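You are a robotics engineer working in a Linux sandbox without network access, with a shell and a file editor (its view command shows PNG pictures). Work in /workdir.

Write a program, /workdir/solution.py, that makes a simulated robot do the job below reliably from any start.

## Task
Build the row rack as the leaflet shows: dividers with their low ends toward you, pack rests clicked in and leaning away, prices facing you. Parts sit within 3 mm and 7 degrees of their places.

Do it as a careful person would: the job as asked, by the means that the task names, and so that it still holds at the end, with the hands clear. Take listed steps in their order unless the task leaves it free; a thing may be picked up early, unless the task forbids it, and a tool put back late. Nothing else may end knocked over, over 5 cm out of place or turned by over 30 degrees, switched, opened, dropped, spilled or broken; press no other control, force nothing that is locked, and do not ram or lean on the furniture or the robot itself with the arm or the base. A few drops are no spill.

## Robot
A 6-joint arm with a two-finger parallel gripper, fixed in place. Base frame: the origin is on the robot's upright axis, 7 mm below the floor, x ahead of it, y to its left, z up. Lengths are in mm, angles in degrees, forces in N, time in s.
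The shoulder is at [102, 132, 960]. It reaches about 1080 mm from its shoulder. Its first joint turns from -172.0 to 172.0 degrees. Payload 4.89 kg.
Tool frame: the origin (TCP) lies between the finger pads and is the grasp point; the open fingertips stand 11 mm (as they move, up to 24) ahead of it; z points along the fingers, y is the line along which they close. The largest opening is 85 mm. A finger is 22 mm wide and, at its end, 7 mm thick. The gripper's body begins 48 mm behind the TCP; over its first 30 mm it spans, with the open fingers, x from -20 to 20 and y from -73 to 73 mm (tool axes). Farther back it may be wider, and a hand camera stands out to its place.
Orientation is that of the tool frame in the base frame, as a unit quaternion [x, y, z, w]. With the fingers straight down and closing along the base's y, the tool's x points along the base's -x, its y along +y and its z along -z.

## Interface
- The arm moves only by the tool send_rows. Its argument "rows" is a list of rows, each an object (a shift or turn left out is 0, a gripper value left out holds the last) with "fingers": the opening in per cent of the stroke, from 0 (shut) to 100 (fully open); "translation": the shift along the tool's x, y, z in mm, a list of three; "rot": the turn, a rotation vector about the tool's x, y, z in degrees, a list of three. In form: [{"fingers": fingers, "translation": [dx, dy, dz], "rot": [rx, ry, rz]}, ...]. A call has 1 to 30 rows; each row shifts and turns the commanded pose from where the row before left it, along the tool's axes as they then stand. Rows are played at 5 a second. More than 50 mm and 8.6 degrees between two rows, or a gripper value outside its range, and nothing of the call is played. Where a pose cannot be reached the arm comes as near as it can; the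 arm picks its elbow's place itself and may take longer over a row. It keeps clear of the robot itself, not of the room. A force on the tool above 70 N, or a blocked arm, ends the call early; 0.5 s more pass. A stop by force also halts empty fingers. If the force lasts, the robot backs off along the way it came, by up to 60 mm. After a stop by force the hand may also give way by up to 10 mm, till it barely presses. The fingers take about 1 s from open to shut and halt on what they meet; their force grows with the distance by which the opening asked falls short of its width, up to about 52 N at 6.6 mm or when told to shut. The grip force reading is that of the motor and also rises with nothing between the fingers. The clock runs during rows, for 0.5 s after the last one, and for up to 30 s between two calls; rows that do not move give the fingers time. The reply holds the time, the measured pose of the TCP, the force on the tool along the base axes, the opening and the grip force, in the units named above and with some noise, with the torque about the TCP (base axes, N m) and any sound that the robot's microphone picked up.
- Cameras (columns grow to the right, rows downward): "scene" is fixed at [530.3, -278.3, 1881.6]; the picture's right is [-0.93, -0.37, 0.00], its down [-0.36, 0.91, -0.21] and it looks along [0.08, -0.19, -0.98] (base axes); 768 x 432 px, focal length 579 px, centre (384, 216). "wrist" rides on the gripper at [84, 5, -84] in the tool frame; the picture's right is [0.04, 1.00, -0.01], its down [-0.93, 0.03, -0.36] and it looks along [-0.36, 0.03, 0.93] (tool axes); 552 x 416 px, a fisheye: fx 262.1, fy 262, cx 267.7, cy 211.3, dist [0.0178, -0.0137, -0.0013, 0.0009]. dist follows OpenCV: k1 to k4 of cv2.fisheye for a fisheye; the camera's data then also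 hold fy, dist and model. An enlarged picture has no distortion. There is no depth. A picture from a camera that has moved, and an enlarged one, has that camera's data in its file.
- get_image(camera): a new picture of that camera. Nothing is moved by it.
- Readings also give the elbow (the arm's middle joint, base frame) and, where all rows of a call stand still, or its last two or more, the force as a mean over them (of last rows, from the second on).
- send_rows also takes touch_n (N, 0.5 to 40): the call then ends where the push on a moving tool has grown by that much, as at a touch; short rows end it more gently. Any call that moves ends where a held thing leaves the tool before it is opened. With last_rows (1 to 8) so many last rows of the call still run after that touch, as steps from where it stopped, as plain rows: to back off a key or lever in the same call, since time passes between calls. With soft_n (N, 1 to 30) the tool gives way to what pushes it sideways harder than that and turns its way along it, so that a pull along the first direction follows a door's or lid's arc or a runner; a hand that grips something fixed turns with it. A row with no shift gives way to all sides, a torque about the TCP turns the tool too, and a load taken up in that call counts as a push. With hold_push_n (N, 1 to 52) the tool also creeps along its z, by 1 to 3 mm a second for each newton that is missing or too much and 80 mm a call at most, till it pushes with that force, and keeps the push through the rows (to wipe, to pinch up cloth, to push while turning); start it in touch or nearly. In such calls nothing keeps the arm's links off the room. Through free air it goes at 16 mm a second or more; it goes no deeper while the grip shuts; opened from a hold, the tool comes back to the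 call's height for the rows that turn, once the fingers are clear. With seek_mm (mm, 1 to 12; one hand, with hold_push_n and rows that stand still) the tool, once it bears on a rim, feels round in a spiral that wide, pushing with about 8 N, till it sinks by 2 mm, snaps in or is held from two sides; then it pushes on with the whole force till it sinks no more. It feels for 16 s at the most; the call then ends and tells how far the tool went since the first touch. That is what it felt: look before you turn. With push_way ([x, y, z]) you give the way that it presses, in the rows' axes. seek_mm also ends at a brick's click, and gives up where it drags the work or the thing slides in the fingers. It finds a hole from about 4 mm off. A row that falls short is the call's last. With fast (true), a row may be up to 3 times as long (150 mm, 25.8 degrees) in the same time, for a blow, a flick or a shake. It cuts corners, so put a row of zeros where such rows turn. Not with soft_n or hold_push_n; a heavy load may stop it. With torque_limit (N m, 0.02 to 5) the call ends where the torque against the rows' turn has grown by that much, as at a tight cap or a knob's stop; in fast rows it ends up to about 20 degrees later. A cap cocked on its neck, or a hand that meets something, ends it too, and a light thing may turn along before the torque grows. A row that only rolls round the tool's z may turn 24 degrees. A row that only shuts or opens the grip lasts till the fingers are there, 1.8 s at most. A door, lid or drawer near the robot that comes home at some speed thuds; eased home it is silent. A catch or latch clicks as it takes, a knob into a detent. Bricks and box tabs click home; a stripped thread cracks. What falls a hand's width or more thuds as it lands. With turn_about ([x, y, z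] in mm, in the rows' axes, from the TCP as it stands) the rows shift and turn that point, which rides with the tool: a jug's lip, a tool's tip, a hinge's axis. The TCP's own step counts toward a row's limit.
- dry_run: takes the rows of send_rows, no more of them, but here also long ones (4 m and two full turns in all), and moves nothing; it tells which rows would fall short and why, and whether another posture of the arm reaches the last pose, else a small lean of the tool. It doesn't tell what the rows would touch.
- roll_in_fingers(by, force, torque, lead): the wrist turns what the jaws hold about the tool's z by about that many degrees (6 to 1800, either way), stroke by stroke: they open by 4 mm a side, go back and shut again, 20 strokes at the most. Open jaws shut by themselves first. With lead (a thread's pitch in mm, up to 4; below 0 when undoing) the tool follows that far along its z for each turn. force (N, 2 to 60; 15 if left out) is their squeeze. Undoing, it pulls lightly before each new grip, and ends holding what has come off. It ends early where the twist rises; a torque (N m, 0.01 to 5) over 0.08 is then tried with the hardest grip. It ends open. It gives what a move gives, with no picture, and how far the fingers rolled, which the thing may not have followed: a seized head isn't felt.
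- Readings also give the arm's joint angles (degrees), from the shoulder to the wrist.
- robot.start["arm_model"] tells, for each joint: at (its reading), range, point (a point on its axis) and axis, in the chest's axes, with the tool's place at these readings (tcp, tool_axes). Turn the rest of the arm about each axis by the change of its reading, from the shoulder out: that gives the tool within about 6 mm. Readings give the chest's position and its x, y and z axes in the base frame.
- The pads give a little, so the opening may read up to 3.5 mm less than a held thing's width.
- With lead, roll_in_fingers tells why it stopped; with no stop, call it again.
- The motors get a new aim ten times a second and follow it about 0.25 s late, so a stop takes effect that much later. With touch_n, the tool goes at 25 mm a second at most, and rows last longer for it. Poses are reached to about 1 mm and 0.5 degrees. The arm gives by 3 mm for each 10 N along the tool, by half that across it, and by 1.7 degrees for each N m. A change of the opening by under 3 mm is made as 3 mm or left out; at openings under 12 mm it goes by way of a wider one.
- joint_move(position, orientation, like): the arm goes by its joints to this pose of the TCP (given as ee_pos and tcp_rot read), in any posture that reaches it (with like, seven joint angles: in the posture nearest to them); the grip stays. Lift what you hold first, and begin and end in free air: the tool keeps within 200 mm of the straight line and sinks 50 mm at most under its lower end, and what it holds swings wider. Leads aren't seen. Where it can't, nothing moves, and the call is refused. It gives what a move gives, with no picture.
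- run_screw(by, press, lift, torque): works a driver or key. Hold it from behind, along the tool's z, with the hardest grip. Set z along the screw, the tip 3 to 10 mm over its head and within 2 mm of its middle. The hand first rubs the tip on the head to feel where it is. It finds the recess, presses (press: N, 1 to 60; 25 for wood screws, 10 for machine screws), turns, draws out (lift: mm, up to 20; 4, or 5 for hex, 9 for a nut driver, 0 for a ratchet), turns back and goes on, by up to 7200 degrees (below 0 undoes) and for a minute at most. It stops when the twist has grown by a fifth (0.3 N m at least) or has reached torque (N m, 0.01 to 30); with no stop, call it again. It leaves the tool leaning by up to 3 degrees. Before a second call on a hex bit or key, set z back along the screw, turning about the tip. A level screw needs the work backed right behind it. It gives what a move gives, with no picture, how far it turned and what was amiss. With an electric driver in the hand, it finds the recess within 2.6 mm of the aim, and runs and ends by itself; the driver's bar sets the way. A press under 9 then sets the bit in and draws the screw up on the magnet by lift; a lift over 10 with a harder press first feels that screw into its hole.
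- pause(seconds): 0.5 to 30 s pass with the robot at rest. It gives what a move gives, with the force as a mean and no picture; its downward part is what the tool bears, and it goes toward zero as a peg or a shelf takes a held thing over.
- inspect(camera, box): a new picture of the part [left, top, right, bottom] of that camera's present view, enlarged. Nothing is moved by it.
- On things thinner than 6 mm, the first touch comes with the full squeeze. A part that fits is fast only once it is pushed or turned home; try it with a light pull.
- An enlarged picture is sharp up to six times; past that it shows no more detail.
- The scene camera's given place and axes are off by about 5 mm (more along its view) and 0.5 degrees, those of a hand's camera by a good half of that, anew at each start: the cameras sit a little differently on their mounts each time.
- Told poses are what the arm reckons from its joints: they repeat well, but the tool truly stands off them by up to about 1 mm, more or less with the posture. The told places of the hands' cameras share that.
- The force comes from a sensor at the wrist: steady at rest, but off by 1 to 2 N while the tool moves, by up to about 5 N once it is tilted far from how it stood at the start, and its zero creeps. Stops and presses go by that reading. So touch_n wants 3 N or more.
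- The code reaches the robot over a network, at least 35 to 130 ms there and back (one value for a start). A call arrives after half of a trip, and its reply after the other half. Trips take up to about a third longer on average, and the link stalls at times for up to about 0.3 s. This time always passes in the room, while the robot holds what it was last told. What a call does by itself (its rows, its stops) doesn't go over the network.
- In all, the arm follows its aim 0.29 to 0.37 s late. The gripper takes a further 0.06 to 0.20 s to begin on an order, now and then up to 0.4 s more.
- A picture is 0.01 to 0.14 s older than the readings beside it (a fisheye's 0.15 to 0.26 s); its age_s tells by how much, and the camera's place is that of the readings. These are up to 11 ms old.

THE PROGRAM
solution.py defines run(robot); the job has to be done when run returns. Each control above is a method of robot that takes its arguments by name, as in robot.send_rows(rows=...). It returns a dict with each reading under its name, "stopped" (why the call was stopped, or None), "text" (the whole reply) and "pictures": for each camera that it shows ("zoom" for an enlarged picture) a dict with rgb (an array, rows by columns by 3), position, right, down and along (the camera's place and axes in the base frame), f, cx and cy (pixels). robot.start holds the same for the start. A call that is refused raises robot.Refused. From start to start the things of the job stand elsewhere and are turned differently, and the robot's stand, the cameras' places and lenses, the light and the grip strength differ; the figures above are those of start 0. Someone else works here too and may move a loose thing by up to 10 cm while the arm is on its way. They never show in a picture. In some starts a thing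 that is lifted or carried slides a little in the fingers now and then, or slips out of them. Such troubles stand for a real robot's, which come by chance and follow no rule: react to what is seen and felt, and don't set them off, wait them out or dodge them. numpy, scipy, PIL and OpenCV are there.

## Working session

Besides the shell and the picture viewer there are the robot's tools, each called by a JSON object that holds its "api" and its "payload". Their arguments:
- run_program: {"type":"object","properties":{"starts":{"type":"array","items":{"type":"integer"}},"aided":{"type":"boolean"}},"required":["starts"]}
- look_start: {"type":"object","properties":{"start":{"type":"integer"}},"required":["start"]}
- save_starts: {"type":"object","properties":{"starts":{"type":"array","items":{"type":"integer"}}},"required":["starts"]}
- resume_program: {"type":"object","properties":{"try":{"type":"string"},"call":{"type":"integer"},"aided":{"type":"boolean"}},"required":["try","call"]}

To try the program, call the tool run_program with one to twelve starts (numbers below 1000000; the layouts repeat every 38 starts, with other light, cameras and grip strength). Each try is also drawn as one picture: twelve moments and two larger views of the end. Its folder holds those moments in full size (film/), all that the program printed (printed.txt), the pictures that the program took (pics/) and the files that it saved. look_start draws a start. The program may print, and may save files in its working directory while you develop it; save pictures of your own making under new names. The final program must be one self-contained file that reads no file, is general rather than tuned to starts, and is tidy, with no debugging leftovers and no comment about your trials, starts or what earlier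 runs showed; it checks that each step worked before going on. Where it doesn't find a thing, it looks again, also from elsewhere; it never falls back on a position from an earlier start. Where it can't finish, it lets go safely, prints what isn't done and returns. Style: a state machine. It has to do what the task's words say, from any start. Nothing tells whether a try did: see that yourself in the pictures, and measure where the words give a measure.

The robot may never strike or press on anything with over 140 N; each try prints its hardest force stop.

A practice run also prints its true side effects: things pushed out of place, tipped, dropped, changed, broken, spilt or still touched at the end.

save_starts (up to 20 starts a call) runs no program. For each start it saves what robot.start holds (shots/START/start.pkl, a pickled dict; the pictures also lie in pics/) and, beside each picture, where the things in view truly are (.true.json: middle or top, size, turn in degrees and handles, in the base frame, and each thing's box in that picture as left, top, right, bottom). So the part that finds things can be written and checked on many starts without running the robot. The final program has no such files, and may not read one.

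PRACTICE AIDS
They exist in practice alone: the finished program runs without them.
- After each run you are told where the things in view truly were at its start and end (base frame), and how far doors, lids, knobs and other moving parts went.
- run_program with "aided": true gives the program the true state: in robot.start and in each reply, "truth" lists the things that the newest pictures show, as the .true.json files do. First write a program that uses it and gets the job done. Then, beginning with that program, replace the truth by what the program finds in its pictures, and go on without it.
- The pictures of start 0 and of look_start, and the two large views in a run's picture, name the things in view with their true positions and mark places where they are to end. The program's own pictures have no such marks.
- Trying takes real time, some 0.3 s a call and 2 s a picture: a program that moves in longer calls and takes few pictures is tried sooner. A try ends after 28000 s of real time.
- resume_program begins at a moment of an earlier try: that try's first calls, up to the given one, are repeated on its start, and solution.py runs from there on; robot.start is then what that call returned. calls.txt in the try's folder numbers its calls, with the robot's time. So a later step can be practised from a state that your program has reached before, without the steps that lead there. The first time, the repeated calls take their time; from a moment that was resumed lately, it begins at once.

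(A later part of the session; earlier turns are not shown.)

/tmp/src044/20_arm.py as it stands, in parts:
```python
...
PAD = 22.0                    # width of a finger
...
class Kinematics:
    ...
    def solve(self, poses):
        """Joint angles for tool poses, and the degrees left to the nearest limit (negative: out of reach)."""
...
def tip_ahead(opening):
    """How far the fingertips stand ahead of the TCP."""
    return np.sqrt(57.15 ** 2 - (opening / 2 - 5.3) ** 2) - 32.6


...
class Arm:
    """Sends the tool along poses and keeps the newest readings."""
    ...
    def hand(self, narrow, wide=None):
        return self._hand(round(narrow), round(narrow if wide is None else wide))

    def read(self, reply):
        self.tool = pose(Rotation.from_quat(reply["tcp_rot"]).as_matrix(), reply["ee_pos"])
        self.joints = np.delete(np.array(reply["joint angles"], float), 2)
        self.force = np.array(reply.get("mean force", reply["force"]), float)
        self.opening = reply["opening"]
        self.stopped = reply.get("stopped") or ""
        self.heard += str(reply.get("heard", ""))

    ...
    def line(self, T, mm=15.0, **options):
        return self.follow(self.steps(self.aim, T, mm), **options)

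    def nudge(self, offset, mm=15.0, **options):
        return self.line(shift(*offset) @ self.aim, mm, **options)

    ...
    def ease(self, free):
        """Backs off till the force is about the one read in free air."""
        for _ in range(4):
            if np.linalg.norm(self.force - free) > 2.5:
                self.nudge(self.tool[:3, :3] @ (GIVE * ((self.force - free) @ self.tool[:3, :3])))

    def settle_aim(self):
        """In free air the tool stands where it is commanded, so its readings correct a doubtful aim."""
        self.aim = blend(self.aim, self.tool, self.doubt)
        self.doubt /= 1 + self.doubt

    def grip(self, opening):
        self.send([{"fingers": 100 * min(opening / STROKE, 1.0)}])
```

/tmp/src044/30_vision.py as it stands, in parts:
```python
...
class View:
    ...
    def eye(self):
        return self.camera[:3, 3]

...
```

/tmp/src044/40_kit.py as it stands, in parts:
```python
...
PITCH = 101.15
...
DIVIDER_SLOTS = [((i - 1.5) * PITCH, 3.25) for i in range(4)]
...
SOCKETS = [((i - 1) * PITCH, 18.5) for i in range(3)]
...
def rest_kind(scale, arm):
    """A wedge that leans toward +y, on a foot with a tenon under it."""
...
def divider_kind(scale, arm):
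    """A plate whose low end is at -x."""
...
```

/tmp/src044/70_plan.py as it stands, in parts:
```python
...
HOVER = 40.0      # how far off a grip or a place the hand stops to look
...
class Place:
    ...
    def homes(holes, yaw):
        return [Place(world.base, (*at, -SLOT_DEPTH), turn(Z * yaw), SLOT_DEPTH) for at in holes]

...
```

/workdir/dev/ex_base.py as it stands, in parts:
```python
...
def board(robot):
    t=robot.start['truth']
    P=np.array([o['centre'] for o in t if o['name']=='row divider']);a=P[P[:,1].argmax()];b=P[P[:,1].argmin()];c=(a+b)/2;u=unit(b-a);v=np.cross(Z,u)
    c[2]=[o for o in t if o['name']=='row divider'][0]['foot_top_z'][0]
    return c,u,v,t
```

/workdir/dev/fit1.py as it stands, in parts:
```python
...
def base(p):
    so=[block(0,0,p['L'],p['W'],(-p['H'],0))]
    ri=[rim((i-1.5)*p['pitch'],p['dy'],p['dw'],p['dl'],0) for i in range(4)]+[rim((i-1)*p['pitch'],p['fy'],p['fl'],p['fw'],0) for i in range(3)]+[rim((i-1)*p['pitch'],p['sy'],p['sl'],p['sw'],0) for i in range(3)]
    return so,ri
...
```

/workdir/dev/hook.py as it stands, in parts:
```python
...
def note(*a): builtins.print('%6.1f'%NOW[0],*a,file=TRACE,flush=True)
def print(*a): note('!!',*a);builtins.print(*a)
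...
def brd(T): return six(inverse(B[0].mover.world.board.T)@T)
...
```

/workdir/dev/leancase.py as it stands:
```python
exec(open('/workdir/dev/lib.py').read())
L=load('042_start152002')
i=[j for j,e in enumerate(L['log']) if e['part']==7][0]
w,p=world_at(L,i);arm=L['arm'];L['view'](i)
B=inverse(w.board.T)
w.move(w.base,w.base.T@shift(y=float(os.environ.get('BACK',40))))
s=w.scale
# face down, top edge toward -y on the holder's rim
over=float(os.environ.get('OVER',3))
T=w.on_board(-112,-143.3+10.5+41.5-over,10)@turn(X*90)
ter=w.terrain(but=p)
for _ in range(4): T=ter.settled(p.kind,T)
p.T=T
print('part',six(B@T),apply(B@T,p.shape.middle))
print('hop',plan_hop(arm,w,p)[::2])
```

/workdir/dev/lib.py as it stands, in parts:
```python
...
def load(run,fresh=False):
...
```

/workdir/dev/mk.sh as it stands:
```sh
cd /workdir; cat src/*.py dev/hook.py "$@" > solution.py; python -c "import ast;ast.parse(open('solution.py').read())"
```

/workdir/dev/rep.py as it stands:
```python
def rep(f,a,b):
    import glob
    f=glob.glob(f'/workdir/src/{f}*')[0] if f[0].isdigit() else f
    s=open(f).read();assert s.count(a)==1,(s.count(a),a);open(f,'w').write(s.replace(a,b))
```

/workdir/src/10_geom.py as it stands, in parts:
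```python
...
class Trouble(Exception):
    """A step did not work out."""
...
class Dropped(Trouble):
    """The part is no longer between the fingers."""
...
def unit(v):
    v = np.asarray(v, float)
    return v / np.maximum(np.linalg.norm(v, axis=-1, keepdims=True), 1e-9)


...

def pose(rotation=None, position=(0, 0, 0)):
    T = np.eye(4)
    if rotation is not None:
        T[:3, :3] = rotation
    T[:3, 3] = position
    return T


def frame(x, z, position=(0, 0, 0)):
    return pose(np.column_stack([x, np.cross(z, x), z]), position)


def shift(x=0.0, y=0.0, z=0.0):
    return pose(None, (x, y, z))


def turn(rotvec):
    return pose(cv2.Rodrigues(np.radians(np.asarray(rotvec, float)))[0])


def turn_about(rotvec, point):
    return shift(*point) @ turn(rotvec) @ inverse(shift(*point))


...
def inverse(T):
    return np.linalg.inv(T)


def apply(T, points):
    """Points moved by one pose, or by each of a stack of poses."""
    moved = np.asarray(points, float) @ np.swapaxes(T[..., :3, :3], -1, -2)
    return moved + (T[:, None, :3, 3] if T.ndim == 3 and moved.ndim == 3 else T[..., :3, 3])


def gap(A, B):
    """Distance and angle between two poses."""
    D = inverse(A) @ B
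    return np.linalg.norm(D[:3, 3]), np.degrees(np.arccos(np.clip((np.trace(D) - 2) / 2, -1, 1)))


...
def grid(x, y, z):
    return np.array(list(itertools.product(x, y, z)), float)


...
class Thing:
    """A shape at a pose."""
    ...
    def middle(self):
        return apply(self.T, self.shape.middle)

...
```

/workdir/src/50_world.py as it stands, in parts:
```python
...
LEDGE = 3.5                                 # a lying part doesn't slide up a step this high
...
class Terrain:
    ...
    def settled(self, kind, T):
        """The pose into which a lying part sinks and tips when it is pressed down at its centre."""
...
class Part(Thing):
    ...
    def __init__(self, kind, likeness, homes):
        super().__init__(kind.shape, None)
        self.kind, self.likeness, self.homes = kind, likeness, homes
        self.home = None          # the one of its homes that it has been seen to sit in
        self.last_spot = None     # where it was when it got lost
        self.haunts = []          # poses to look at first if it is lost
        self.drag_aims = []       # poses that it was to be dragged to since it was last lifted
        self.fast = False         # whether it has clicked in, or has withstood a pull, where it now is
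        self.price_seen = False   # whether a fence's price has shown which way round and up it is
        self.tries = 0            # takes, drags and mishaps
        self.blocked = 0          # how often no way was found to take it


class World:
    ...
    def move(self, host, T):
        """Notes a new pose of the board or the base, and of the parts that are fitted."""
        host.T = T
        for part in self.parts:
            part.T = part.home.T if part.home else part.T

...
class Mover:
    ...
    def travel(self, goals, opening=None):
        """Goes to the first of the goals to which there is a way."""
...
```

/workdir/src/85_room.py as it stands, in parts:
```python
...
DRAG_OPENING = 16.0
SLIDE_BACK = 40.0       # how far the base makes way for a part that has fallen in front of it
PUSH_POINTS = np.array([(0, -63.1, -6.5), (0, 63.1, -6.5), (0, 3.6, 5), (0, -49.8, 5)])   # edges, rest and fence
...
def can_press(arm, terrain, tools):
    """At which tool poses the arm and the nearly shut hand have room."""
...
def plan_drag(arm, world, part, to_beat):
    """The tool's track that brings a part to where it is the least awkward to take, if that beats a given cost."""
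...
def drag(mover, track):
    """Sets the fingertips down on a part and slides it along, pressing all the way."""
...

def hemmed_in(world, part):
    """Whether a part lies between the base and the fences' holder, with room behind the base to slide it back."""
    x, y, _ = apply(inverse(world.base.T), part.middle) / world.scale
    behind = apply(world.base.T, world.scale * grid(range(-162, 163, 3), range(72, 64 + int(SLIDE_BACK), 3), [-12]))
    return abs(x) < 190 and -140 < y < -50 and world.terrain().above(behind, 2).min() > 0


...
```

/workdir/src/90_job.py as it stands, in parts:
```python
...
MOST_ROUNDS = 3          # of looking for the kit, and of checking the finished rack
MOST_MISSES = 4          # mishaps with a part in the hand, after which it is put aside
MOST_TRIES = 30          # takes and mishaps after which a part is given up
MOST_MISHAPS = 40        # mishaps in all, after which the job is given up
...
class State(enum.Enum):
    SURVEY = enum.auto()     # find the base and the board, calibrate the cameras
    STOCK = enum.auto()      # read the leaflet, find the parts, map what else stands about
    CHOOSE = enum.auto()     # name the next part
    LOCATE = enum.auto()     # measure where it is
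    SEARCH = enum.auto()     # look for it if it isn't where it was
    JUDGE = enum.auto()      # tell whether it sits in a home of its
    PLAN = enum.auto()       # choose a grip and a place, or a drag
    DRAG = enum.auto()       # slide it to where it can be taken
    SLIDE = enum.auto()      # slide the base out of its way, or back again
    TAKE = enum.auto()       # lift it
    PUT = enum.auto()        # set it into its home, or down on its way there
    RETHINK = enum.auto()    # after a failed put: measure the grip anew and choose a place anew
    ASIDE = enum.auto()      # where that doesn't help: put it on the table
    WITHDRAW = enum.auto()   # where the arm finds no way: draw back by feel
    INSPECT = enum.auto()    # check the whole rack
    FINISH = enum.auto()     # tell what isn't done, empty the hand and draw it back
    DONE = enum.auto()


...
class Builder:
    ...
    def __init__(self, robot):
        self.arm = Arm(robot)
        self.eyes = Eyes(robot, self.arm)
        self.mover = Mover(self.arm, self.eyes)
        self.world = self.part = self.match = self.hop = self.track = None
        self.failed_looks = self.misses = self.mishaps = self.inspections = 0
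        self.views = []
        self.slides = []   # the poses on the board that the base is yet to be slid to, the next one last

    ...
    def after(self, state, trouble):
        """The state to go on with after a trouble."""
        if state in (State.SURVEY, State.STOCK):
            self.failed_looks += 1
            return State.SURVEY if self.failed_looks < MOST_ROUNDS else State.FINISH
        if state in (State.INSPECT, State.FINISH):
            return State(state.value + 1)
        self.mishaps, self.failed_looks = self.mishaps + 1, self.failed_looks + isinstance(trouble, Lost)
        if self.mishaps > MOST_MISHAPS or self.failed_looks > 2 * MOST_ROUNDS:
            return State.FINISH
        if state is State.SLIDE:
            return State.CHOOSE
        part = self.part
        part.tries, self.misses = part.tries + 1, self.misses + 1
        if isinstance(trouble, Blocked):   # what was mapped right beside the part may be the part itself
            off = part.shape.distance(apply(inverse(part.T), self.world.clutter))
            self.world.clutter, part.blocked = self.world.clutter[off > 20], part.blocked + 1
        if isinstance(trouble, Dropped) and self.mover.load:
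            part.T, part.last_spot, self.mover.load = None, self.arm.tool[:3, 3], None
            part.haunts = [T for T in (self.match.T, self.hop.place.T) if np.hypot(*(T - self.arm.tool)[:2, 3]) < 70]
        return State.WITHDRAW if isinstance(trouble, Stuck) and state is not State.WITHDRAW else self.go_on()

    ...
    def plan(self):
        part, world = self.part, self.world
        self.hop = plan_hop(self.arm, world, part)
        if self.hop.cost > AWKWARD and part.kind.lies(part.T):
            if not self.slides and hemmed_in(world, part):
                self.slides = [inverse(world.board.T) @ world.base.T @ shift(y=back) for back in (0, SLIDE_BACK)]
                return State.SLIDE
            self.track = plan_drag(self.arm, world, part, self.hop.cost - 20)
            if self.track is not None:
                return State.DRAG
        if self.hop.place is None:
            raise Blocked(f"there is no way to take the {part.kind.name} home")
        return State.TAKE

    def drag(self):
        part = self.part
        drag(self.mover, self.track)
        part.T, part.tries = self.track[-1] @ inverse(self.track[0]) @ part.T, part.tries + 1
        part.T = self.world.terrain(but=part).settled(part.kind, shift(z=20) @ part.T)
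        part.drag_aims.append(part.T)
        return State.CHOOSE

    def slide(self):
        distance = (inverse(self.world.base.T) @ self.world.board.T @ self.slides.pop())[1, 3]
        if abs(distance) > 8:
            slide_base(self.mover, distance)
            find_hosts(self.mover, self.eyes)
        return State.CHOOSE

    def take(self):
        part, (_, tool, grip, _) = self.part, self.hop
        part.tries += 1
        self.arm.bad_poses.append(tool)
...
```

```bash
cd /workdir && rm -rf dev/src048 && cp -r src dev/src048 && cat > /tmp/r.py <<'E'
exec(open('dev/rep.py').read())
s=open('src/85_room.py').read()
i=s.index('def hemmed_in')
s=s[:i]+'''def pushers(arm, terrain, faces, offset, tilts):
    """The tool poses from which the fingertips can push one of some points on by an offset."""
    way = unit(offset)
    down = unit(way * way[2] - Z)
    tools = np.array([frame(way, down, face - RUN_UP * way) @ turn(Y * tilt)
                      @ shift(-PAD / 2, 0, -tip_ahead(DRAG_OPENING)) @ turn(Z * flip)
                      for face in faces for tilt in tilts for flip in (180, 0)])
    return tools[can_press(arm, terrain, tools) & can_press(arm, terrain, shift(*offset + 80 * Z) @ tools)]


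def push_along(mover, tool, offset, newtons):
    """Lowers the fingertips beside a thing and pushes it on by an offset; gives the shift that they made it go."""
    arm, way = mover.arm, unit(offset)
    mover.travel([shift(z=HOVER + 20) @ tool], DRAG_OPENING)
    start, free = arm.aim, arm.force
    if arm.line(tool, 4, touch_n=4):
        arm.ease(free)
        if gap(arm.tool, tool)[0] > 2.5:
            arm.line(start)
            raise Trouble("the fingertips met something on the way down")
        arm.nudge(0.7 * Z)
    arm.nudge(offset + (RUN_UP + 1) * way, 3, touch_n=newtons)
    gone = (arm.tool - tool)[:3, 3] @ way - RUN_UP
    arm.nudge(-8 * way)
    arm.nudge((HOVER + 20) * Z)
    arm.settle_aim()
    return shift(*gone * way)


def plan_shove(arm, world, part, track):
    """Fingertips slip on a leaning plate that they drag downhill; for such a track, a push on its upper edge, or None.

    The push is the tool's first pose and the offset that takes the plate off its prop.
    """
    slope = np.sign(part.T[2, 1]) * part.T[:3, 1] * (1, 1, 0)
    way, terrain = unit(slope), world.terrain(but=part)
    if part.kind.name == "pack rest" or slope @ way < SLIPPERY or (track[-1] - track[0])[:3, 3] @ way < 4:
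        return None
    centre, points = apply(part.T, part.kind.centre), apply(part.T, part.kind.bulk)
    above, along = terrain.above(points), (points - centre) @ way
    ground = np.where(above > -LEDGE, points[:, 2] - above, -np.inf)
    edge = np.array([*(centre + along.min() * way)[:2], ground.max() + 1.3])
    offset = (along[ground > ground.max() - LEDGE].max() - along.min() + 8) * way
    tools = pushers(arm, terrain, [edge], offset, (0, -20))
    for share in (0.5, 1):
        tools = tools[can_press(arm, terrain, shift(*share * offset + RUN_UP * way) @ tools)]
    return (tools[0], offset) if len(tools) else None


def hemmed_in(world, part):
    """Whether a part lies between the base and the fences' holder, with room behind the base to slide it back."""
    x, y, _ = apply(inverse(world.base.T), part.middle) / world.scale
    behind = apply(world.base.T, world.scale * grid(range(-162, 163, 3), range(72, 64 + int(SLIDE_BACK), 3), [-12]))
    return abs(x) < 190 and -140 < y < -50 and world.terrain().above(behind, 2).min() > 0


def slide_base(mover, distance):
    """Pushes the base back or forth with the fingertips: by its edge, or else by the foot of a part in its middle."""
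    arm, world, terrain = mover.arm, mover.world, mover.world.terrain()
    offset, faces = distance * world.base.T[:3, 1], apply(world.base.T, world.scale * PUSH_POINTS)
    tools = pushers(arm, terrain, faces[terrain.above(faces + 2 * unit(offset)) < 0], offset, (8, 2))
    if not len(tools):
        raise Trouble("there is no room to push the base")
    arm.heard = ""
    world.move(world.base, push_along(mover, tools[0], offset, 20) @ world.base.T)
    for part in world.parts:
        if "pop" in arm.heard and part.home and part.fast and abs(part.home.local[0, 3]) < PITCH / 2:
            part.home, part.fast = None, False
'''
open('src/85_room.py','w').write(s)
rep('85','''SLIDE_BACK = 40.0 ''','''SLIPPERY = 0.15         # the sine of the steepest slope down which fingertips can drag a plate
RUN_UP = 5.0            # how far before a thing the fingertips come down to push it
SLIDE_BACK = 40.0 ''')
rep('90','''    SLIDE = enum.auto() ''','''    SHOVE = enum.auto()      # push it off what it leans on
    SLIDE = enum.auto() ''')
rep('90','''self.hop = self.track = None''','''self.hop = self.track = self.push = None''')
rep('90','''                return State.DRAG
''','''                self.push = plan_shove(self.arm, world, part, self.track)
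                return State.SHOVE if self.push and part.shoves < MOST_MISSES else State.DRAG
''')
rep('90','''        part = self.part
        drag(self.mover, self.track)
        part.T, part.tries = self.track[-1] @ inverse(self.track[0]) @ part.T, part.tries + 1
        part.T = self.world.terrain(but=part).settled(part.kind, shift(z=20) @ part.T)
        part.drag_aims.append(part.T)
        return State.CHOOSE
''','''        drag(self.mover, self.track)
        self.expect(self.track[-1] @ inverse(self.track[0]))
        self.part.drag_aims.append(self.part.T)
        return State.CHOOSE

    def shove(self):
        self.part.shoves += 1
        self.expect(push_along(self.mover, *self.push, 6))
        return State.CHOOSE

    def expect(self, motion):
        """Notes where the part should lie once it has been slid by a motion."""
        part = self.part
        part.T = self.world.terrain(but=part).settled(part.kind, shift(z=20) @ motion @ part.T)
        part.tries += 1
''')
rep('90','''# mishaps with a part in the hand, after which it is put aside''','''# mishaps with a part in the hand, after which it is put aside
MOST_SHOVES = 5          # of one part''')
rep('90','part.shoves < MOST_MISSES','part.shoves < MOST_SHOVES')
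rep('50','''        self.blocked = 0 ''','''        self.shoves = 0           # how often it was pushed by its edge
        self.blocked = 0 ''')
E
python /tmp/r.py; awk 'length>120{print FILENAME": "FNR}' src/*.py; cat dev/slidetest.py dev/drop.py; sed -n '80,140p' dev/hook.py
cat > /tmp/c.py <<'E'
exec(open('/workdir/dev/leancase.py').read())
tr=plan_drag(arm,w,p,np.inf)
r=plan_shove(arm,w,p,tr);print((B@r[0])[:3],r[1]@w.board.T[:3,:3], apply(B@p.T,p.shape.corners).min(0),apply(B@p.T,p.shape.corners).max(0),apply(B@r[0],arm.hand(16).finger_points).min(0))
E
python /tmp/c.py; OVER=12 python /tmp/c.py
```

```text
STEP=[0];_choose=Builder.choose;_free=free_homes
def free_homes(*a): return sorted(_free(*a),key=lambda h:abs(h.local[0,3]))[:1]
def _c(self):
    global PUSH_POINTS
    w=self.world;done=[p for p in w.parts if p.home]
    if not done: return _choose(self)
    STEP[0]+=1;n=STEP[0];print('step',n,'base',brd(w.base.T),'board',six(w.board.T))
    if n==1: self.orig=w.base.T
    if n>4: return State.FINISH
    if n==3: PUSH_POINTS=PUSH_POINTS[1:]
    self.slides=[self.orig@shift(y=40*(n%2==1))];return State.SLIDE
Builder.choose=_c

RNG=[None];DROPPED=set()
_follow=Arm.follow
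def _f(self,poses,opening=None,settle=2,**o):
    b=B[0]
    if RNG[0] is None: RNG[0]=np.random.default_rng(int(np.sum(b.eyes.lenses['scene']['rgb'])))
    if TAG[0]=='put' and settle==3 and b.mover.load and id(b.part) not in DROPPED:
        DROPPED.add(id(b.part))
        if RNG[0].random()<(0.2 if b.part.kind.name=='pack rest' else 0.35):
            n=RNG[0].integers(1,len(poses)+1);_follow(self,poses[:n],None,0);self.grip(self.opening+10);note('DROP at',brd(self.tool@b.mover.load.T),n,len(poses));self.send([STILL]*3)
            raise Dropped('dropped on purpose')
    return _follow(self,poses,opening,settle,**o)
Arm.follow=_f
    def __getattr__(s,n):
        def f(**k):
            if n=='send_rows': k=tamper(k)
            r=getattr(s.r,n)(**k);NOW[0]=r.get('t',NOW[0]);CALLS[0]+=1
            if n=='send_rows' and (REF[0] is not None or (TAG[0] in('drag','slide') and len(k)>1) or r.get('stopped') or r.get('heard')):
                d=(np.array(r['ee_pos'])-REF[0][:3,3])@B[0].world.board.T[:3,:3] if REF[0] is not None else ''
                note('     #%d'%CALLS[0],len(k['rows']),{a:b for a,b in k.items() if a not in('rows','push_way')} or '',np.round(d,1) if len(d) else '','F',np.round(r.get('mean force',r['force']),1),'o',r['opening'],(r.get('stopped') or '')[:42],r.get('heard') or '')
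            if n=='dry_run' and 'fall short' in r['text']: note('     dry',r['text'][:200].replace('\n',' '))
            return r
        return f
def tamper(k): return k
_travel=Mover.travel
def _t(self,*a,**k): REF[0]=None;return _travel(self,*a,**k)
Mover.travel=_t
for _s in State:
    _n=_s.name.lower()
    if hasattr(Builder,_n):
        def _m(self,f=getattr(Builder,_n),n=_n):
            TAG[0]=n;note(n.upper(),self.world.parts.index(self.part) if self.part else '','real %.0f'%(time.time()-T0));r=f(self)
            if n=='judge' and self.hop and self.hop.place and self.part.T is not None and gap(self.hop.place.T,self.part.T)[0]<30: note('  off place',six(inverse(self.hop.place.T)@self.part.T))
            return r
        setattr(Builder,_n,_m)
def run(robot):
    b=B[0]=Builder(Spy(robot))
    try: b.run()
    except Exception: note(traceback.format_exc());raise
    finally:
        w=b.mover.world;out=dict(log=LOG,start=robot.start,mounts=b.eyes.mounts,tints=b.eyes.tints,colours=getattr(b,'colours',None))
        if w: out.update(base=w.base.T,board=w.board.T,scale=w.scale,clutter=w.clutter,leaflet=(w.leaflet.T,w.leaflet.shape.scale))
        import resource;note('peak MB',resource.getrusage(0).ru_maxrss//1024,'cpu',time.process_time())
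        pickle.dump(out,open('log.pkl','wb'))
part [-108.7  -93.1  -14.7   67.7    0.     0. ] [-108.69 -112.88   -6.64]
hop (inf, None)
part [-108.7 -102.9  -14.8   61.3    0.     0. ] [-108.69 -121.63   -4.58]
hop (inf, None)Traceback (most recent call last):
  File "/tmp/c.py", line 3, in <module>
    r=plan_shove(arm,w,p,tr);print((B@r[0])[:3],r[1]@w.board.T[:3,:3], apply(B@p.T,p.shape.corners).min(0),apply(B@p.T,p.shape.corners).max(0),apply(B@r[0],arm.hand(16).finger_points).min(0))
                                      ~^^^
TypeError: 'NoneType' object is not subscriptable
Traceback (most recent call last):
  File "/tmp/c.py", line 3, in <module>
    r=plan_shove(arm,w,p,tr);print((B@r[0])[:3],r[1]@w.board.T[:3,:3], apply(B@p.T,p.shape.corners).min(0),apply(B@p.T,p.shape.corners).max(0),apply(B@r[0],arm.hand(16).finger_points).min(0))
                                      ~^^^
TypeError: 'NoneType' object is not subscriptable
```

```bash
cd /workdir && cat > /tmp/c.py <<'E'
exec(open('/workdir/dev/leancase.py').read())
tr=np.array([np.eye(4),shift(*20*w.board.T[:3,1])])
_cp=can_press
def can_press(arm,terrain,tools):
    r=_cp(arm,terrain,tools);h=arm.hand(16);q,sp=arm.kinematics.solve(tools)
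    print(r,sp.round(),terrain.above(apply(tools,h.finger_points),1).min(1,initial=99).round(1),terrain.above(apply(tools,h.body_points),3).min(1,initial=99).round(),apply(B,tools[:1,:3,3]));return r
r=plan_shove(arm,w,p,tr);print((B@r[0])[:3],r[1]@w.board.T[:3,:3], apply(B@p.T,p.shape.corners).min(0),apply(B@p.T,p.shape.corners).max(0),apply(B@r[0],arm.hand(16).finger_points).min(0))
E
python /tmp/c.py
```

```text
part [-108.7  -93.1  -14.7   67.7    0.     0. ] [-108.69 -112.88   -6.64]
hop (inf, None)
[False False False False] [59. 15. 49. 12.] [-26.8 -26.8 -22.3 -22.3] [10. 10. 16. 16.] [[-108.67 -149.39   23.64]]
[ True  True  True  True] [59. 15. 42. 11.] [81.3 81.3 81.9 81.9] [90. 90. 99. 99.] [[-108.66 -136.94  103.65]]
[] [] [] [] []
[] [] [] [] []Traceback (most recent call last):
  File "/tmp/c.py", line 7, in <module>
    r=plan_shove(arm,w,p,tr);print((B@r[0])[:3],r[1]@w.board.T[:3,:3], apply(B@p.T,p.shape.corners).min(0),apply(B@p.T,p.shape.corners).max(0),apply(B@r[0],arm.hand(16).finger_points).min(0))
                                      ~^^^
TypeError: 'NoneType' object is not subscriptable
```

```bash
cd /workdir && python - <<'E'
s=open('dev/leancase.py').read()
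s=s.replace("s=w.scale\n","s=w.scale\nfor q in w.parts[8:]:\n    if apply(B,q.middle)[0]<-60: q.T,p.T=p.T,q.T\n")
open('dev/leancase.py','w').write(s)
E
python /tmp/c.py; OVER=12 python /tmp/c.py
```

```text
part [-108.7  -93.1  -14.7   67.7    0.     0. ] [-108.69 -112.88   -6.64]
hop (inf, None)
[ True  True  True  True] [59. 15. 49. 12.] [1.3 1.3 1.3 1.3] [38. 38. 35. 35.] [[-108.67 -149.39   23.64]]
[ True  True  True  True] [59. 15. 42. 11.] [81.3 81.3 81.9 81.9] [99. 99. 99. 99.] [[-108.66 -136.94  103.65]]
[ True  True  True  True] [59. 15. 46. 11.] [1.3 1.3 1.3 1.3] [38. 38. 40. 40.] [[-108.67 -138.12   23.65]]
[ True  True  True  True] [59. 15. 45. 11.] [1.3 1.3 4.4 4.4] [38. 38. 44. 44.] [[-108.68 -131.85   23.66]]
[[   0.     -1.     -0.   -108.67]
 [  -1.     -0.      0.   -149.39]
 [  -0.      0.     -1.     23.64]] [-0.01 12.54  0.01] [-151.   -133.35  -16.5 ] [-66.38 -92.4    3.21] [-149.67 -160.41   -0.86]
part [-108.7 -102.9  -14.8   61.3    0.     0. ] [-108.69 -121.63   -4.58]
hop (inf, None)
[ True  True  True  True] [59. 16. 51. 12.] [1.3 1.3 1.3 1.3] [38. 38. 33. 33.] [[-108.67 -157.3    23.64]]
[ True  True  True  True] [59. 15. 42. 11.] [81.3 81.3 81.3 81.3] [99. 99. 99. 99.] [[-108.67 -138.14  103.66]]
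[ True  True  True  True] [59. 15. 47. 12.] [1.3 1.3 1.3 1.3] [38. 38. 40. 40.] [[-108.68 -142.68   23.66]]
[ True  True  True  True] [59. 15. 45. 11.] [1.3 1.3 3.2 3.2] [38. 38. 44. 44.] [[-108.68 -133.05   23.67]]
[[   0.     -1.     -0.   -108.67]
 [  -1.     -0.      0.   -157.3 ]
 [  -0.      0.     -1.     23.64]] [-0.01 19.25  0.02] [-151.   -141.27  -16.5 ] [ -66.38 -102.      7.34] [-149.67 -168.32   -0.86]
```

```bash
cd /workdir && awk '$2>900 && $2<1130' runs/048_start228002/calls.txt | awk '{printf "%s:%s:%s ",$1,$2,substr($4,1,1)}'; sed -i "s/TAG\[0\] in('drag','slide') and len(k)>1/TAG[0] in('drag','slide','shove') and len(k)>1/" dev/hook.py; cat > dev/fencetest.py <<'E'

_ts=take_stock
def take_stock(views,world,raised):
    _ts(views,world,raised)
    for i,p in enumerate(world.parts[:7]):
        if B[0].arm.robot.start['t']>1: p.home=p.homes[i if i<3 else i-3];p.T=p.home.T;p.fast=i<3
        else: p.tries=99
RNG=[None];DROPPED=collections.Counter()
_follow=Arm.follow
def _f(self,poses,opening=None,settle=2,**o):
    b=B[0]
    if RNG[0] is None: RNG[0]=np.random.default_rng(int(np.sum(b.eyes.lenses['scene']['rgb'])))
    if TAG[0]=='put' and settle==3 and b.mover.load and DROPPED[id(b.part)]<1 and self.robot.start['t']<1:
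        DROPPED[id(b.part)]+=1;r=RNG[0]
        at=brd(self.tool@b.mover.load.T);y=r.choice([-118,-112,-105,-98,-90,-165,-172,-180,-190])*b.world.scale
        self.nudge(10*Z);self.nudge((y-at[1])*b.world.board.T[:3,1])
        self.line(turn_about(r.choice([-14,14])*b.world.board.T[:3,0],self.aim[:3,3])@self.aim)
        self.grip(self.opening+30);note('DROP at',brd(self.tool@b.mover.load.T));self.nudge(40*Z)
        raise Dropped('dropped on purpose')
    return _follow(self,poses,opening,settle,**o)
Arm.follow=_f
E
sh dev/mk.sh && python dev/smoke.py 030_start38027:187 | uniq -c; sh dev/mk.sh dev/fencetest.py
```

```text
605:900.5:s 606:903.5:s 607:903.6:i 608:906.9:s 609:908.3:s 610:910.2:s 611:910.3:d 612:916.8:s 613:916.9:i 614:918.4:s 615:920.3:s 616:922.6:s 617:923.8:s 618:925.9:s 619:926.1:d 620:928.8:s 621:928.9:i 622:929.1:d 623:931.5:s 624:931.5:i 625:931.7:d 626:935.9:s 627:935.9:i 628:939.5:d 629:942.6:s 630:942.7:i 631:942.9:d 632:945.0:s 633:945.1:i 634:945.3:d 635:948.1:s 636:948.1:i 637:949.7:d 638:952.6:s 639:952.7:i 640:956.1:s 641:957.6:s 642:959.5:s 643:959.6:d 644:961.2:s 645:961.4:d 646:963.7:s 647:963.8:i 648:964.0:d 649:966.1:s 650:966.2:i 651:966.4:d 652:970.0:s 653:970.0:i 654:972.1:d 655:978.0:s 656:978.1:i 657:978.2:d 658:979.8:s 659:979.8:i 660:980.0:d 661:981.7:s 662:981.8:i 663:982.6:d 664:985.5:s 665:985.6:i 666:985.7:d 667:987.2:s 668:987.3:i 669:987.4:d 670:989.2:s 671:989.2:i 672:990.1:d 673:993.4:s 674:993.5:i 675:993.6:d 676:995.2:s 677:995.2:i 678:995.4:d 679:997.1:s 680:997.2:i 681:1027.2:d 682:1029.0:s 683:1029.1:i 684:1029.3:d 685:1031.4:s 686:1031.5:i 687:1031.7:d 688:1034.7:s 689:1034.8:i 690:1035.7:d 691:1040.1:s 692:1044.2:s 693:1048.6:s 694:1050.0:s 695:1052.1:s 696:1052.3:d 697:1054.7:s 698:1054.7:i 699:1054.9:d 700:1057.3:s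 701:1057.4:i 702:1057.6:d 703:1060.9:s 704:1061.0:i 705:1063.2:d 706:1065.3:s 707:1065.4:i 708:1065.6:d 709:1067.8:s 710:1067.8:i 711:1068.0:d 712:1071.6:s 713:1071.6:i 714:1083.0:d 715:1085.7:s 716:1088.8:s 717:1091.5:s 718:1093.7:s 719:1093.9:d 720:1096.0:s 721:1096.1:i 722:1096.3:d 723:1098.9:s 724:1099.0:i 725:1099.2:d 726:1101.3:s 727:1101.4:i 728:1112.2:d 729:1115.2:s 730:1118.3:s 731:1121.9:s 732:1124.0:s 733:1124.2:d 734:1126.4:s 735:1126.4:i 736:1126.6:d 737:1129.2:s 738:1129.3:i 739:1129.5:d       1 SLIDE: the fingertips met something on the way down
      1 The rack is built.
```

{"api": "resume_program", "payload": {"try": "048_start228002", "call": 656}}

```text
start 228002: the program crashed; ended at 978 s after 0 calls; force stops 0; side effects: none; picture: runs/049_start228002/film.png
truly, at the start (base frame, mm): row divider middle [922.0, -135.0, 786.0], turned 133.0 degrees; row divider middle [888.0, -166.0, 786.0], turned 133.0 degrees; row divider middle [591.0, -444.0, 786.0], turned 133.0 degrees; row divider middle [557.0, -475.0, 786.0], turned 133.0 degrees; price fence middle [617.0, -330.0, 770.0], turned -137.0 degrees; price fence middle [677.0, -235.0, 770.0], turned -140.0 degrees; price fence middle [760.0, -158.0, 770.0], turned 45.0 degrees; pack rest middle [968.0, -277.0, 762.0], turned 127.0 degrees; pack rest middle [843.0, -431.0, 754.0], turned -137.0 degrees; pack rest middle [339.0, -527.0, 747.0], turned 132.0 degrees; yellow t-shirt middle [411.0, -806.0, 778.0], its own corners (two of the hem, then the upper outer ends) [[361.0, -738.0, 742.0], [436.0, -792.0, 742.0], [348.0, -887.0, 742.0], [426.0, -713.0, 742.0]], the middle of its top edge [421.0, -917.0, 748.0], 17% lying open; thumb nut middle [500.0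, -534.0, 747.0], turned 174.0 degrees
truly, at the end (base frame, mm): row divider middle [889.0, -251.0, 790.0], turned -47.0 degrees; row divider middle [819.0, -317.0, 790.0], turned -47.0 degrees; row divider middle [747.0, -384.0, 790.0], turned -47.0 degrees; row divider middle [676.0, -451.0, 790.0], turned -47.0 degrees; price fence middle [627.0, -342.0, 758.0], turned -137.0 degrees; price fence middle [677.0, -235.0, 770.0], turned -140.0 degrees; price fence middle [760.0, -158.0, 770.0], turned 45.0 degrees; pack rest middle [721.0, -429.0, 794.0], turned -137.0 degrees; pack rest middle [865.0, -295.0, 794.0], turned -137.0 degrees; pack rest middle [793.0, -362.0, 794.0], turned -137.0 degrees; row rack base middle [780.0, -349.0, 757.0], turned -137.0 degrees; row rack parts board middle [758.0, -325.0, 753.0], turned -137.0 degrees; row rack leaflet middle [844.0, -608.0, 875.0], turned -137.0 degrees; thumb nut middle [500.0, -534.0, 747.0], turned 174.0 degrees; glue shelf middle [367.0, -216.0, 751.0], turned -152.0 degrees
Traceback (most recent call last):
  File "solution.py", line 2481, in run
    b=B[0]=Builder(Spy(robot))
           ~~~~~~~^^^^^^^^^^^^
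  File "solution.py", line 2144, in __init__
    self.arm = Arm(robot)
               ~~~^^^^^^^
  File "solution.py", line 357, in __init__
    self.camera = inverse(self.tool) @ camera_pose(robot.start["pictures"]["wrist"])
                                                   ~~~~~~~~~~~~~~~~~~~~~~~^^^^^^^^^
KeyError: 'wrist'
```

```bash
cd /workdir && cat >> dev/fencetest.py <<'E'
_run=run
def run(robot):
    if robot.start['t']>1:
        for c in ('wrist','scene'): robot.start['pictures'][c]=robot.get_image(camera=c)['pictures'][c]
    _run(robot)
E
sh dev/mk.sh dev/fencetest.py
```

```text
(no output)
```

{"api": "resume_program", "payload": {"try": "048_start228002", "call": 656}}

```text
start 228002: the program ran to its end; ended at 988 s after 13 calls; force stops 0; side effects: none; picture: runs/050_start228002/film.png
truly, at the start (base frame, mm): row divider middle [922.0, -135.0, 786.0], turned 133.0 degrees; row divider middle [888.0, -166.0, 786.0], turned 133.0 degrees; row divider middle [591.0, -444.0, 786.0], turned 133.0 degrees; row divider middle [557.0, -475.0, 786.0], turned 133.0 degrees; price fence middle [617.0, -330.0, 770.0], turned -137.0 degrees; price fence middle [677.0, -235.0, 770.0], turned -140.0 degrees; price fence middle [760.0, -158.0, 770.0], turned 45.0 degrees; pack rest middle [968.0, -277.0, 762.0], turned 127.0 degrees; pack rest middle [843.0, -431.0, 754.0], turned -137.0 degrees; pack rest middle [339.0, -527.0, 747.0], turned 132.0 degrees; yellow t-shirt middle [411.0, -806.0, 778.0], its own corners (two of the hem, then the upper outer ends) [[361.0, -738.0, 742.0], [436.0, -792.0, 742.0], [348.0, -887.0, 742.0], [426.0, -713.0, 742.0]], the middle of its top edge [421.0, -917.0, 748.0], 17% lying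 open; thumb nut middle [500.0, -534.0, 747.0], turned 174.0 degrees
truly, at the end (base frame, mm): row divider middle [889.0, -251.0, 790.0], turned -47.0 degrees; row divider middle [819.0, -317.0, 790.0], turned -47.0 degrees; row divider middle [747.0, -384.0, 790.0], turned -47.0 degrees; row divider middle [676.0, -451.0, 790.0], turned -47.0 degrees; price fence middle [627.0, -342.0, 758.0], turned -137.0 degrees; price fence middle [677.0, -235.0, 770.0], turned -140.0 degrees; price fence middle [760.0, -158.0, 770.0], turned 45.0 degrees; pack rest middle [721.0, -429.0, 794.0], turned -137.0 degrees; pack rest middle [865.0, -295.0, 794.0], turned -137.0 degrees; pack rest middle [793.0, -362.0, 794.0], turned -137.0 degrees; glue shelf middle [367.0, -216.0, 751.0], turned -152.0 degrees
SURVEY: the base is not to be seen
SURVEY: the base is not to be seen
SURVEY: the base is not to be seen
Not fitted: any part
```

```bash
cd /workdir && python - <<'E'
s=open('dev/fencetest.py').read()
s=s.replace("    _run(robot)\n","""        global spot_base,outline_in
        T0=shift(780,-349,765.3)@turn(Z*-137);spot_base=lambda *a:T0;_oi=outline_in;arm=Arm(robot);r,d=rest_kind(.97,arm).shape,divider_kind(.97,arm).shape
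        def outline_in(view,shape,T,others,camera=None):
            if TAG[0]=='survey' and len(shape.rims)==10:
                others=[Thing(r,T@shift(*shape.scale*np.array([*a,-10]))) for a in SOCKETS]+[Thing(d,T@shift(*shape.scale*np.array([*a,-10]))@turn(Z*90)) for a in DIVIDER_SLOTS]
            return _oi(view,shape,T,others,camera)
    _run(robot)
""")
open('dev/fencetest.py','w').write(s)
E
sh dev/mk.sh dev/fencetest.py
```

```text
(no output)
```

{"api": "resume_program", "payload": {"try": "048_start228002", "call": 656}}

```text
start 228002: the program ran to its end; ended at 1058 s after 56 calls; force stops 0; side effects: none; picture: runs/051_start228002/film.png
truly, at the start (base frame, mm): row divider middle [922.0, -135.0, 786.0], turned 133.0 degrees; row divider middle [888.0, -166.0, 786.0], turned 133.0 degrees; row divider middle [591.0, -444.0, 786.0], turned 133.0 degrees; row divider middle [557.0, -475.0, 786.0], turned 133.0 degrees; price fence middle [617.0, -330.0, 770.0], turned -137.0 degrees; price fence middle [677.0, -235.0, 770.0], turned -140.0 degrees; price fence middle [760.0, -158.0, 770.0], turned 45.0 degrees; pack rest middle [968.0, -277.0, 762.0], turned 127.0 degrees; pack rest middle [843.0, -431.0, 754.0], turned -137.0 degrees; pack rest middle [339.0, -527.0, 747.0], turned 132.0 degrees; yellow t-shirt middle [411.0, -806.0, 778.0], its own corners (two of the hem, then the upper outer ends) [[361.0, -738.0, 742.0], [436.0, -792.0, 742.0], [348.0, -887.0, 742.0], [426.0, -713.0, 742.0]], the middle of its top edge [421.0, -917.0, 748.0], 17% lying open; thumb nut middle [500.0, -534.0, 747.0], turned 174.0 degrees
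truly, at the end (base frame, mm): row divider middle [889.0, -251.0, 790.0], turned -47.0 degrees; row divider middle [819.0, -317.0, 790.0], turned -47.0 degrees; row divider middle [747.0, -384.0, 790.0], turned -47.0 degrees; row divider middle [676.0, -451.0, 790.0], turned -47.0 degrees; price fence middle [627.0, -342.0, 758.0], turned -137.0 degrees; price fence middle [677.0, -235.0, 770.0], turned -140.0 degrees; price fence middle [760.0, -158.0, 770.0], turned 45.0 degrees; pack rest middle [721.0, -429.0, 794.0], turned -137.0 degrees; pack rest middle [865.0, -295.0, 794.0], turned -137.0 degrees; pack rest middle [793.0, -362.0, 794.0], turned -137.0 degrees; glue shelf middle [367.0, -216.0, 751.0], turned -152.0 degrees; thumb nut middle [500.0, -534.0, 747.0], turned 174.0 degrees
SURVEY: the pictures of the base do not agree
SURVEY: the pictures of the base do not agree
SURVEY: the pictures of the base do not agree
Not fitted: any part
```

```bash
cd /workdir && python - <<'E'
import json
s=open('dev/fencetest.py').read()
s=s[:s.index('_run=run')]
pos=json.load(open('runs/048_start228002/pics/000_scene.json'))['position']
s=s.replace("""        if B[0].arm.robot.start['t']>1: p.home=p.homes[i if i<3 else i-3];p.T=p.home.T;p.fast=i<3
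        else: p.tries=99""","        if not plain(): p.tries=99").replace("self.robot.start['t']<1","not plain()")
s+=f"def plain(): return np.allclose(B[0].eyes.lenses['scene']['position'],{pos},atol=.3)\n"
open('dev/fencetest.py','w').write(s);print(s)
E
sh dev/mk.sh dev/fencetest.py
```

```text
_ts=take_stock
def take_stock(views,world,raised):
    _ts(views,world,raised)
    for i,p in enumerate(world.parts[:7]):
        if not plain(): p.tries=99
RNG=[None];DROPPED=collections.Counter()
_follow=Arm.follow
def _f(self,poses,opening=None,settle=2,**o):
    b=B[0]
    if RNG[0] is None: RNG[0]=np.random.default_rng(int(np.sum(b.eyes.lenses['scene']['rgb'])))
    if TAG[0]=='put' and settle==3 and b.mover.load and DROPPED[id(b.part)]<1 and not plain():
        DROPPED[id(b.part)]+=1;r=RNG[0]
        at=brd(self.tool@b.mover.load.T);y=r.choice([-118,-112,-105,-98,-90,-165,-172,-180,-190])*b.world.scale
        self.nudge(10*Z);self.nudge((y-at[1])*b.world.board.T[:3,1])
        self.line(turn_about(r.choice([-14,14])*b.world.board.T[:3,0],self.aim[:3,3])@self.aim)
        self.grip(self.opening+30);note('DROP at',brd(self.tool@b.mover.load.T));self.nudge(40*Z)
        raise Dropped('dropped on purpose')
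    return _follow(self,poses,opening,settle,**o)
Arm.follow=_f
def plain(): return np.allclose(B[0].eyes.lenses['scene']['position'],[386.1, -299.6, 1811.1],atol=.3)
```

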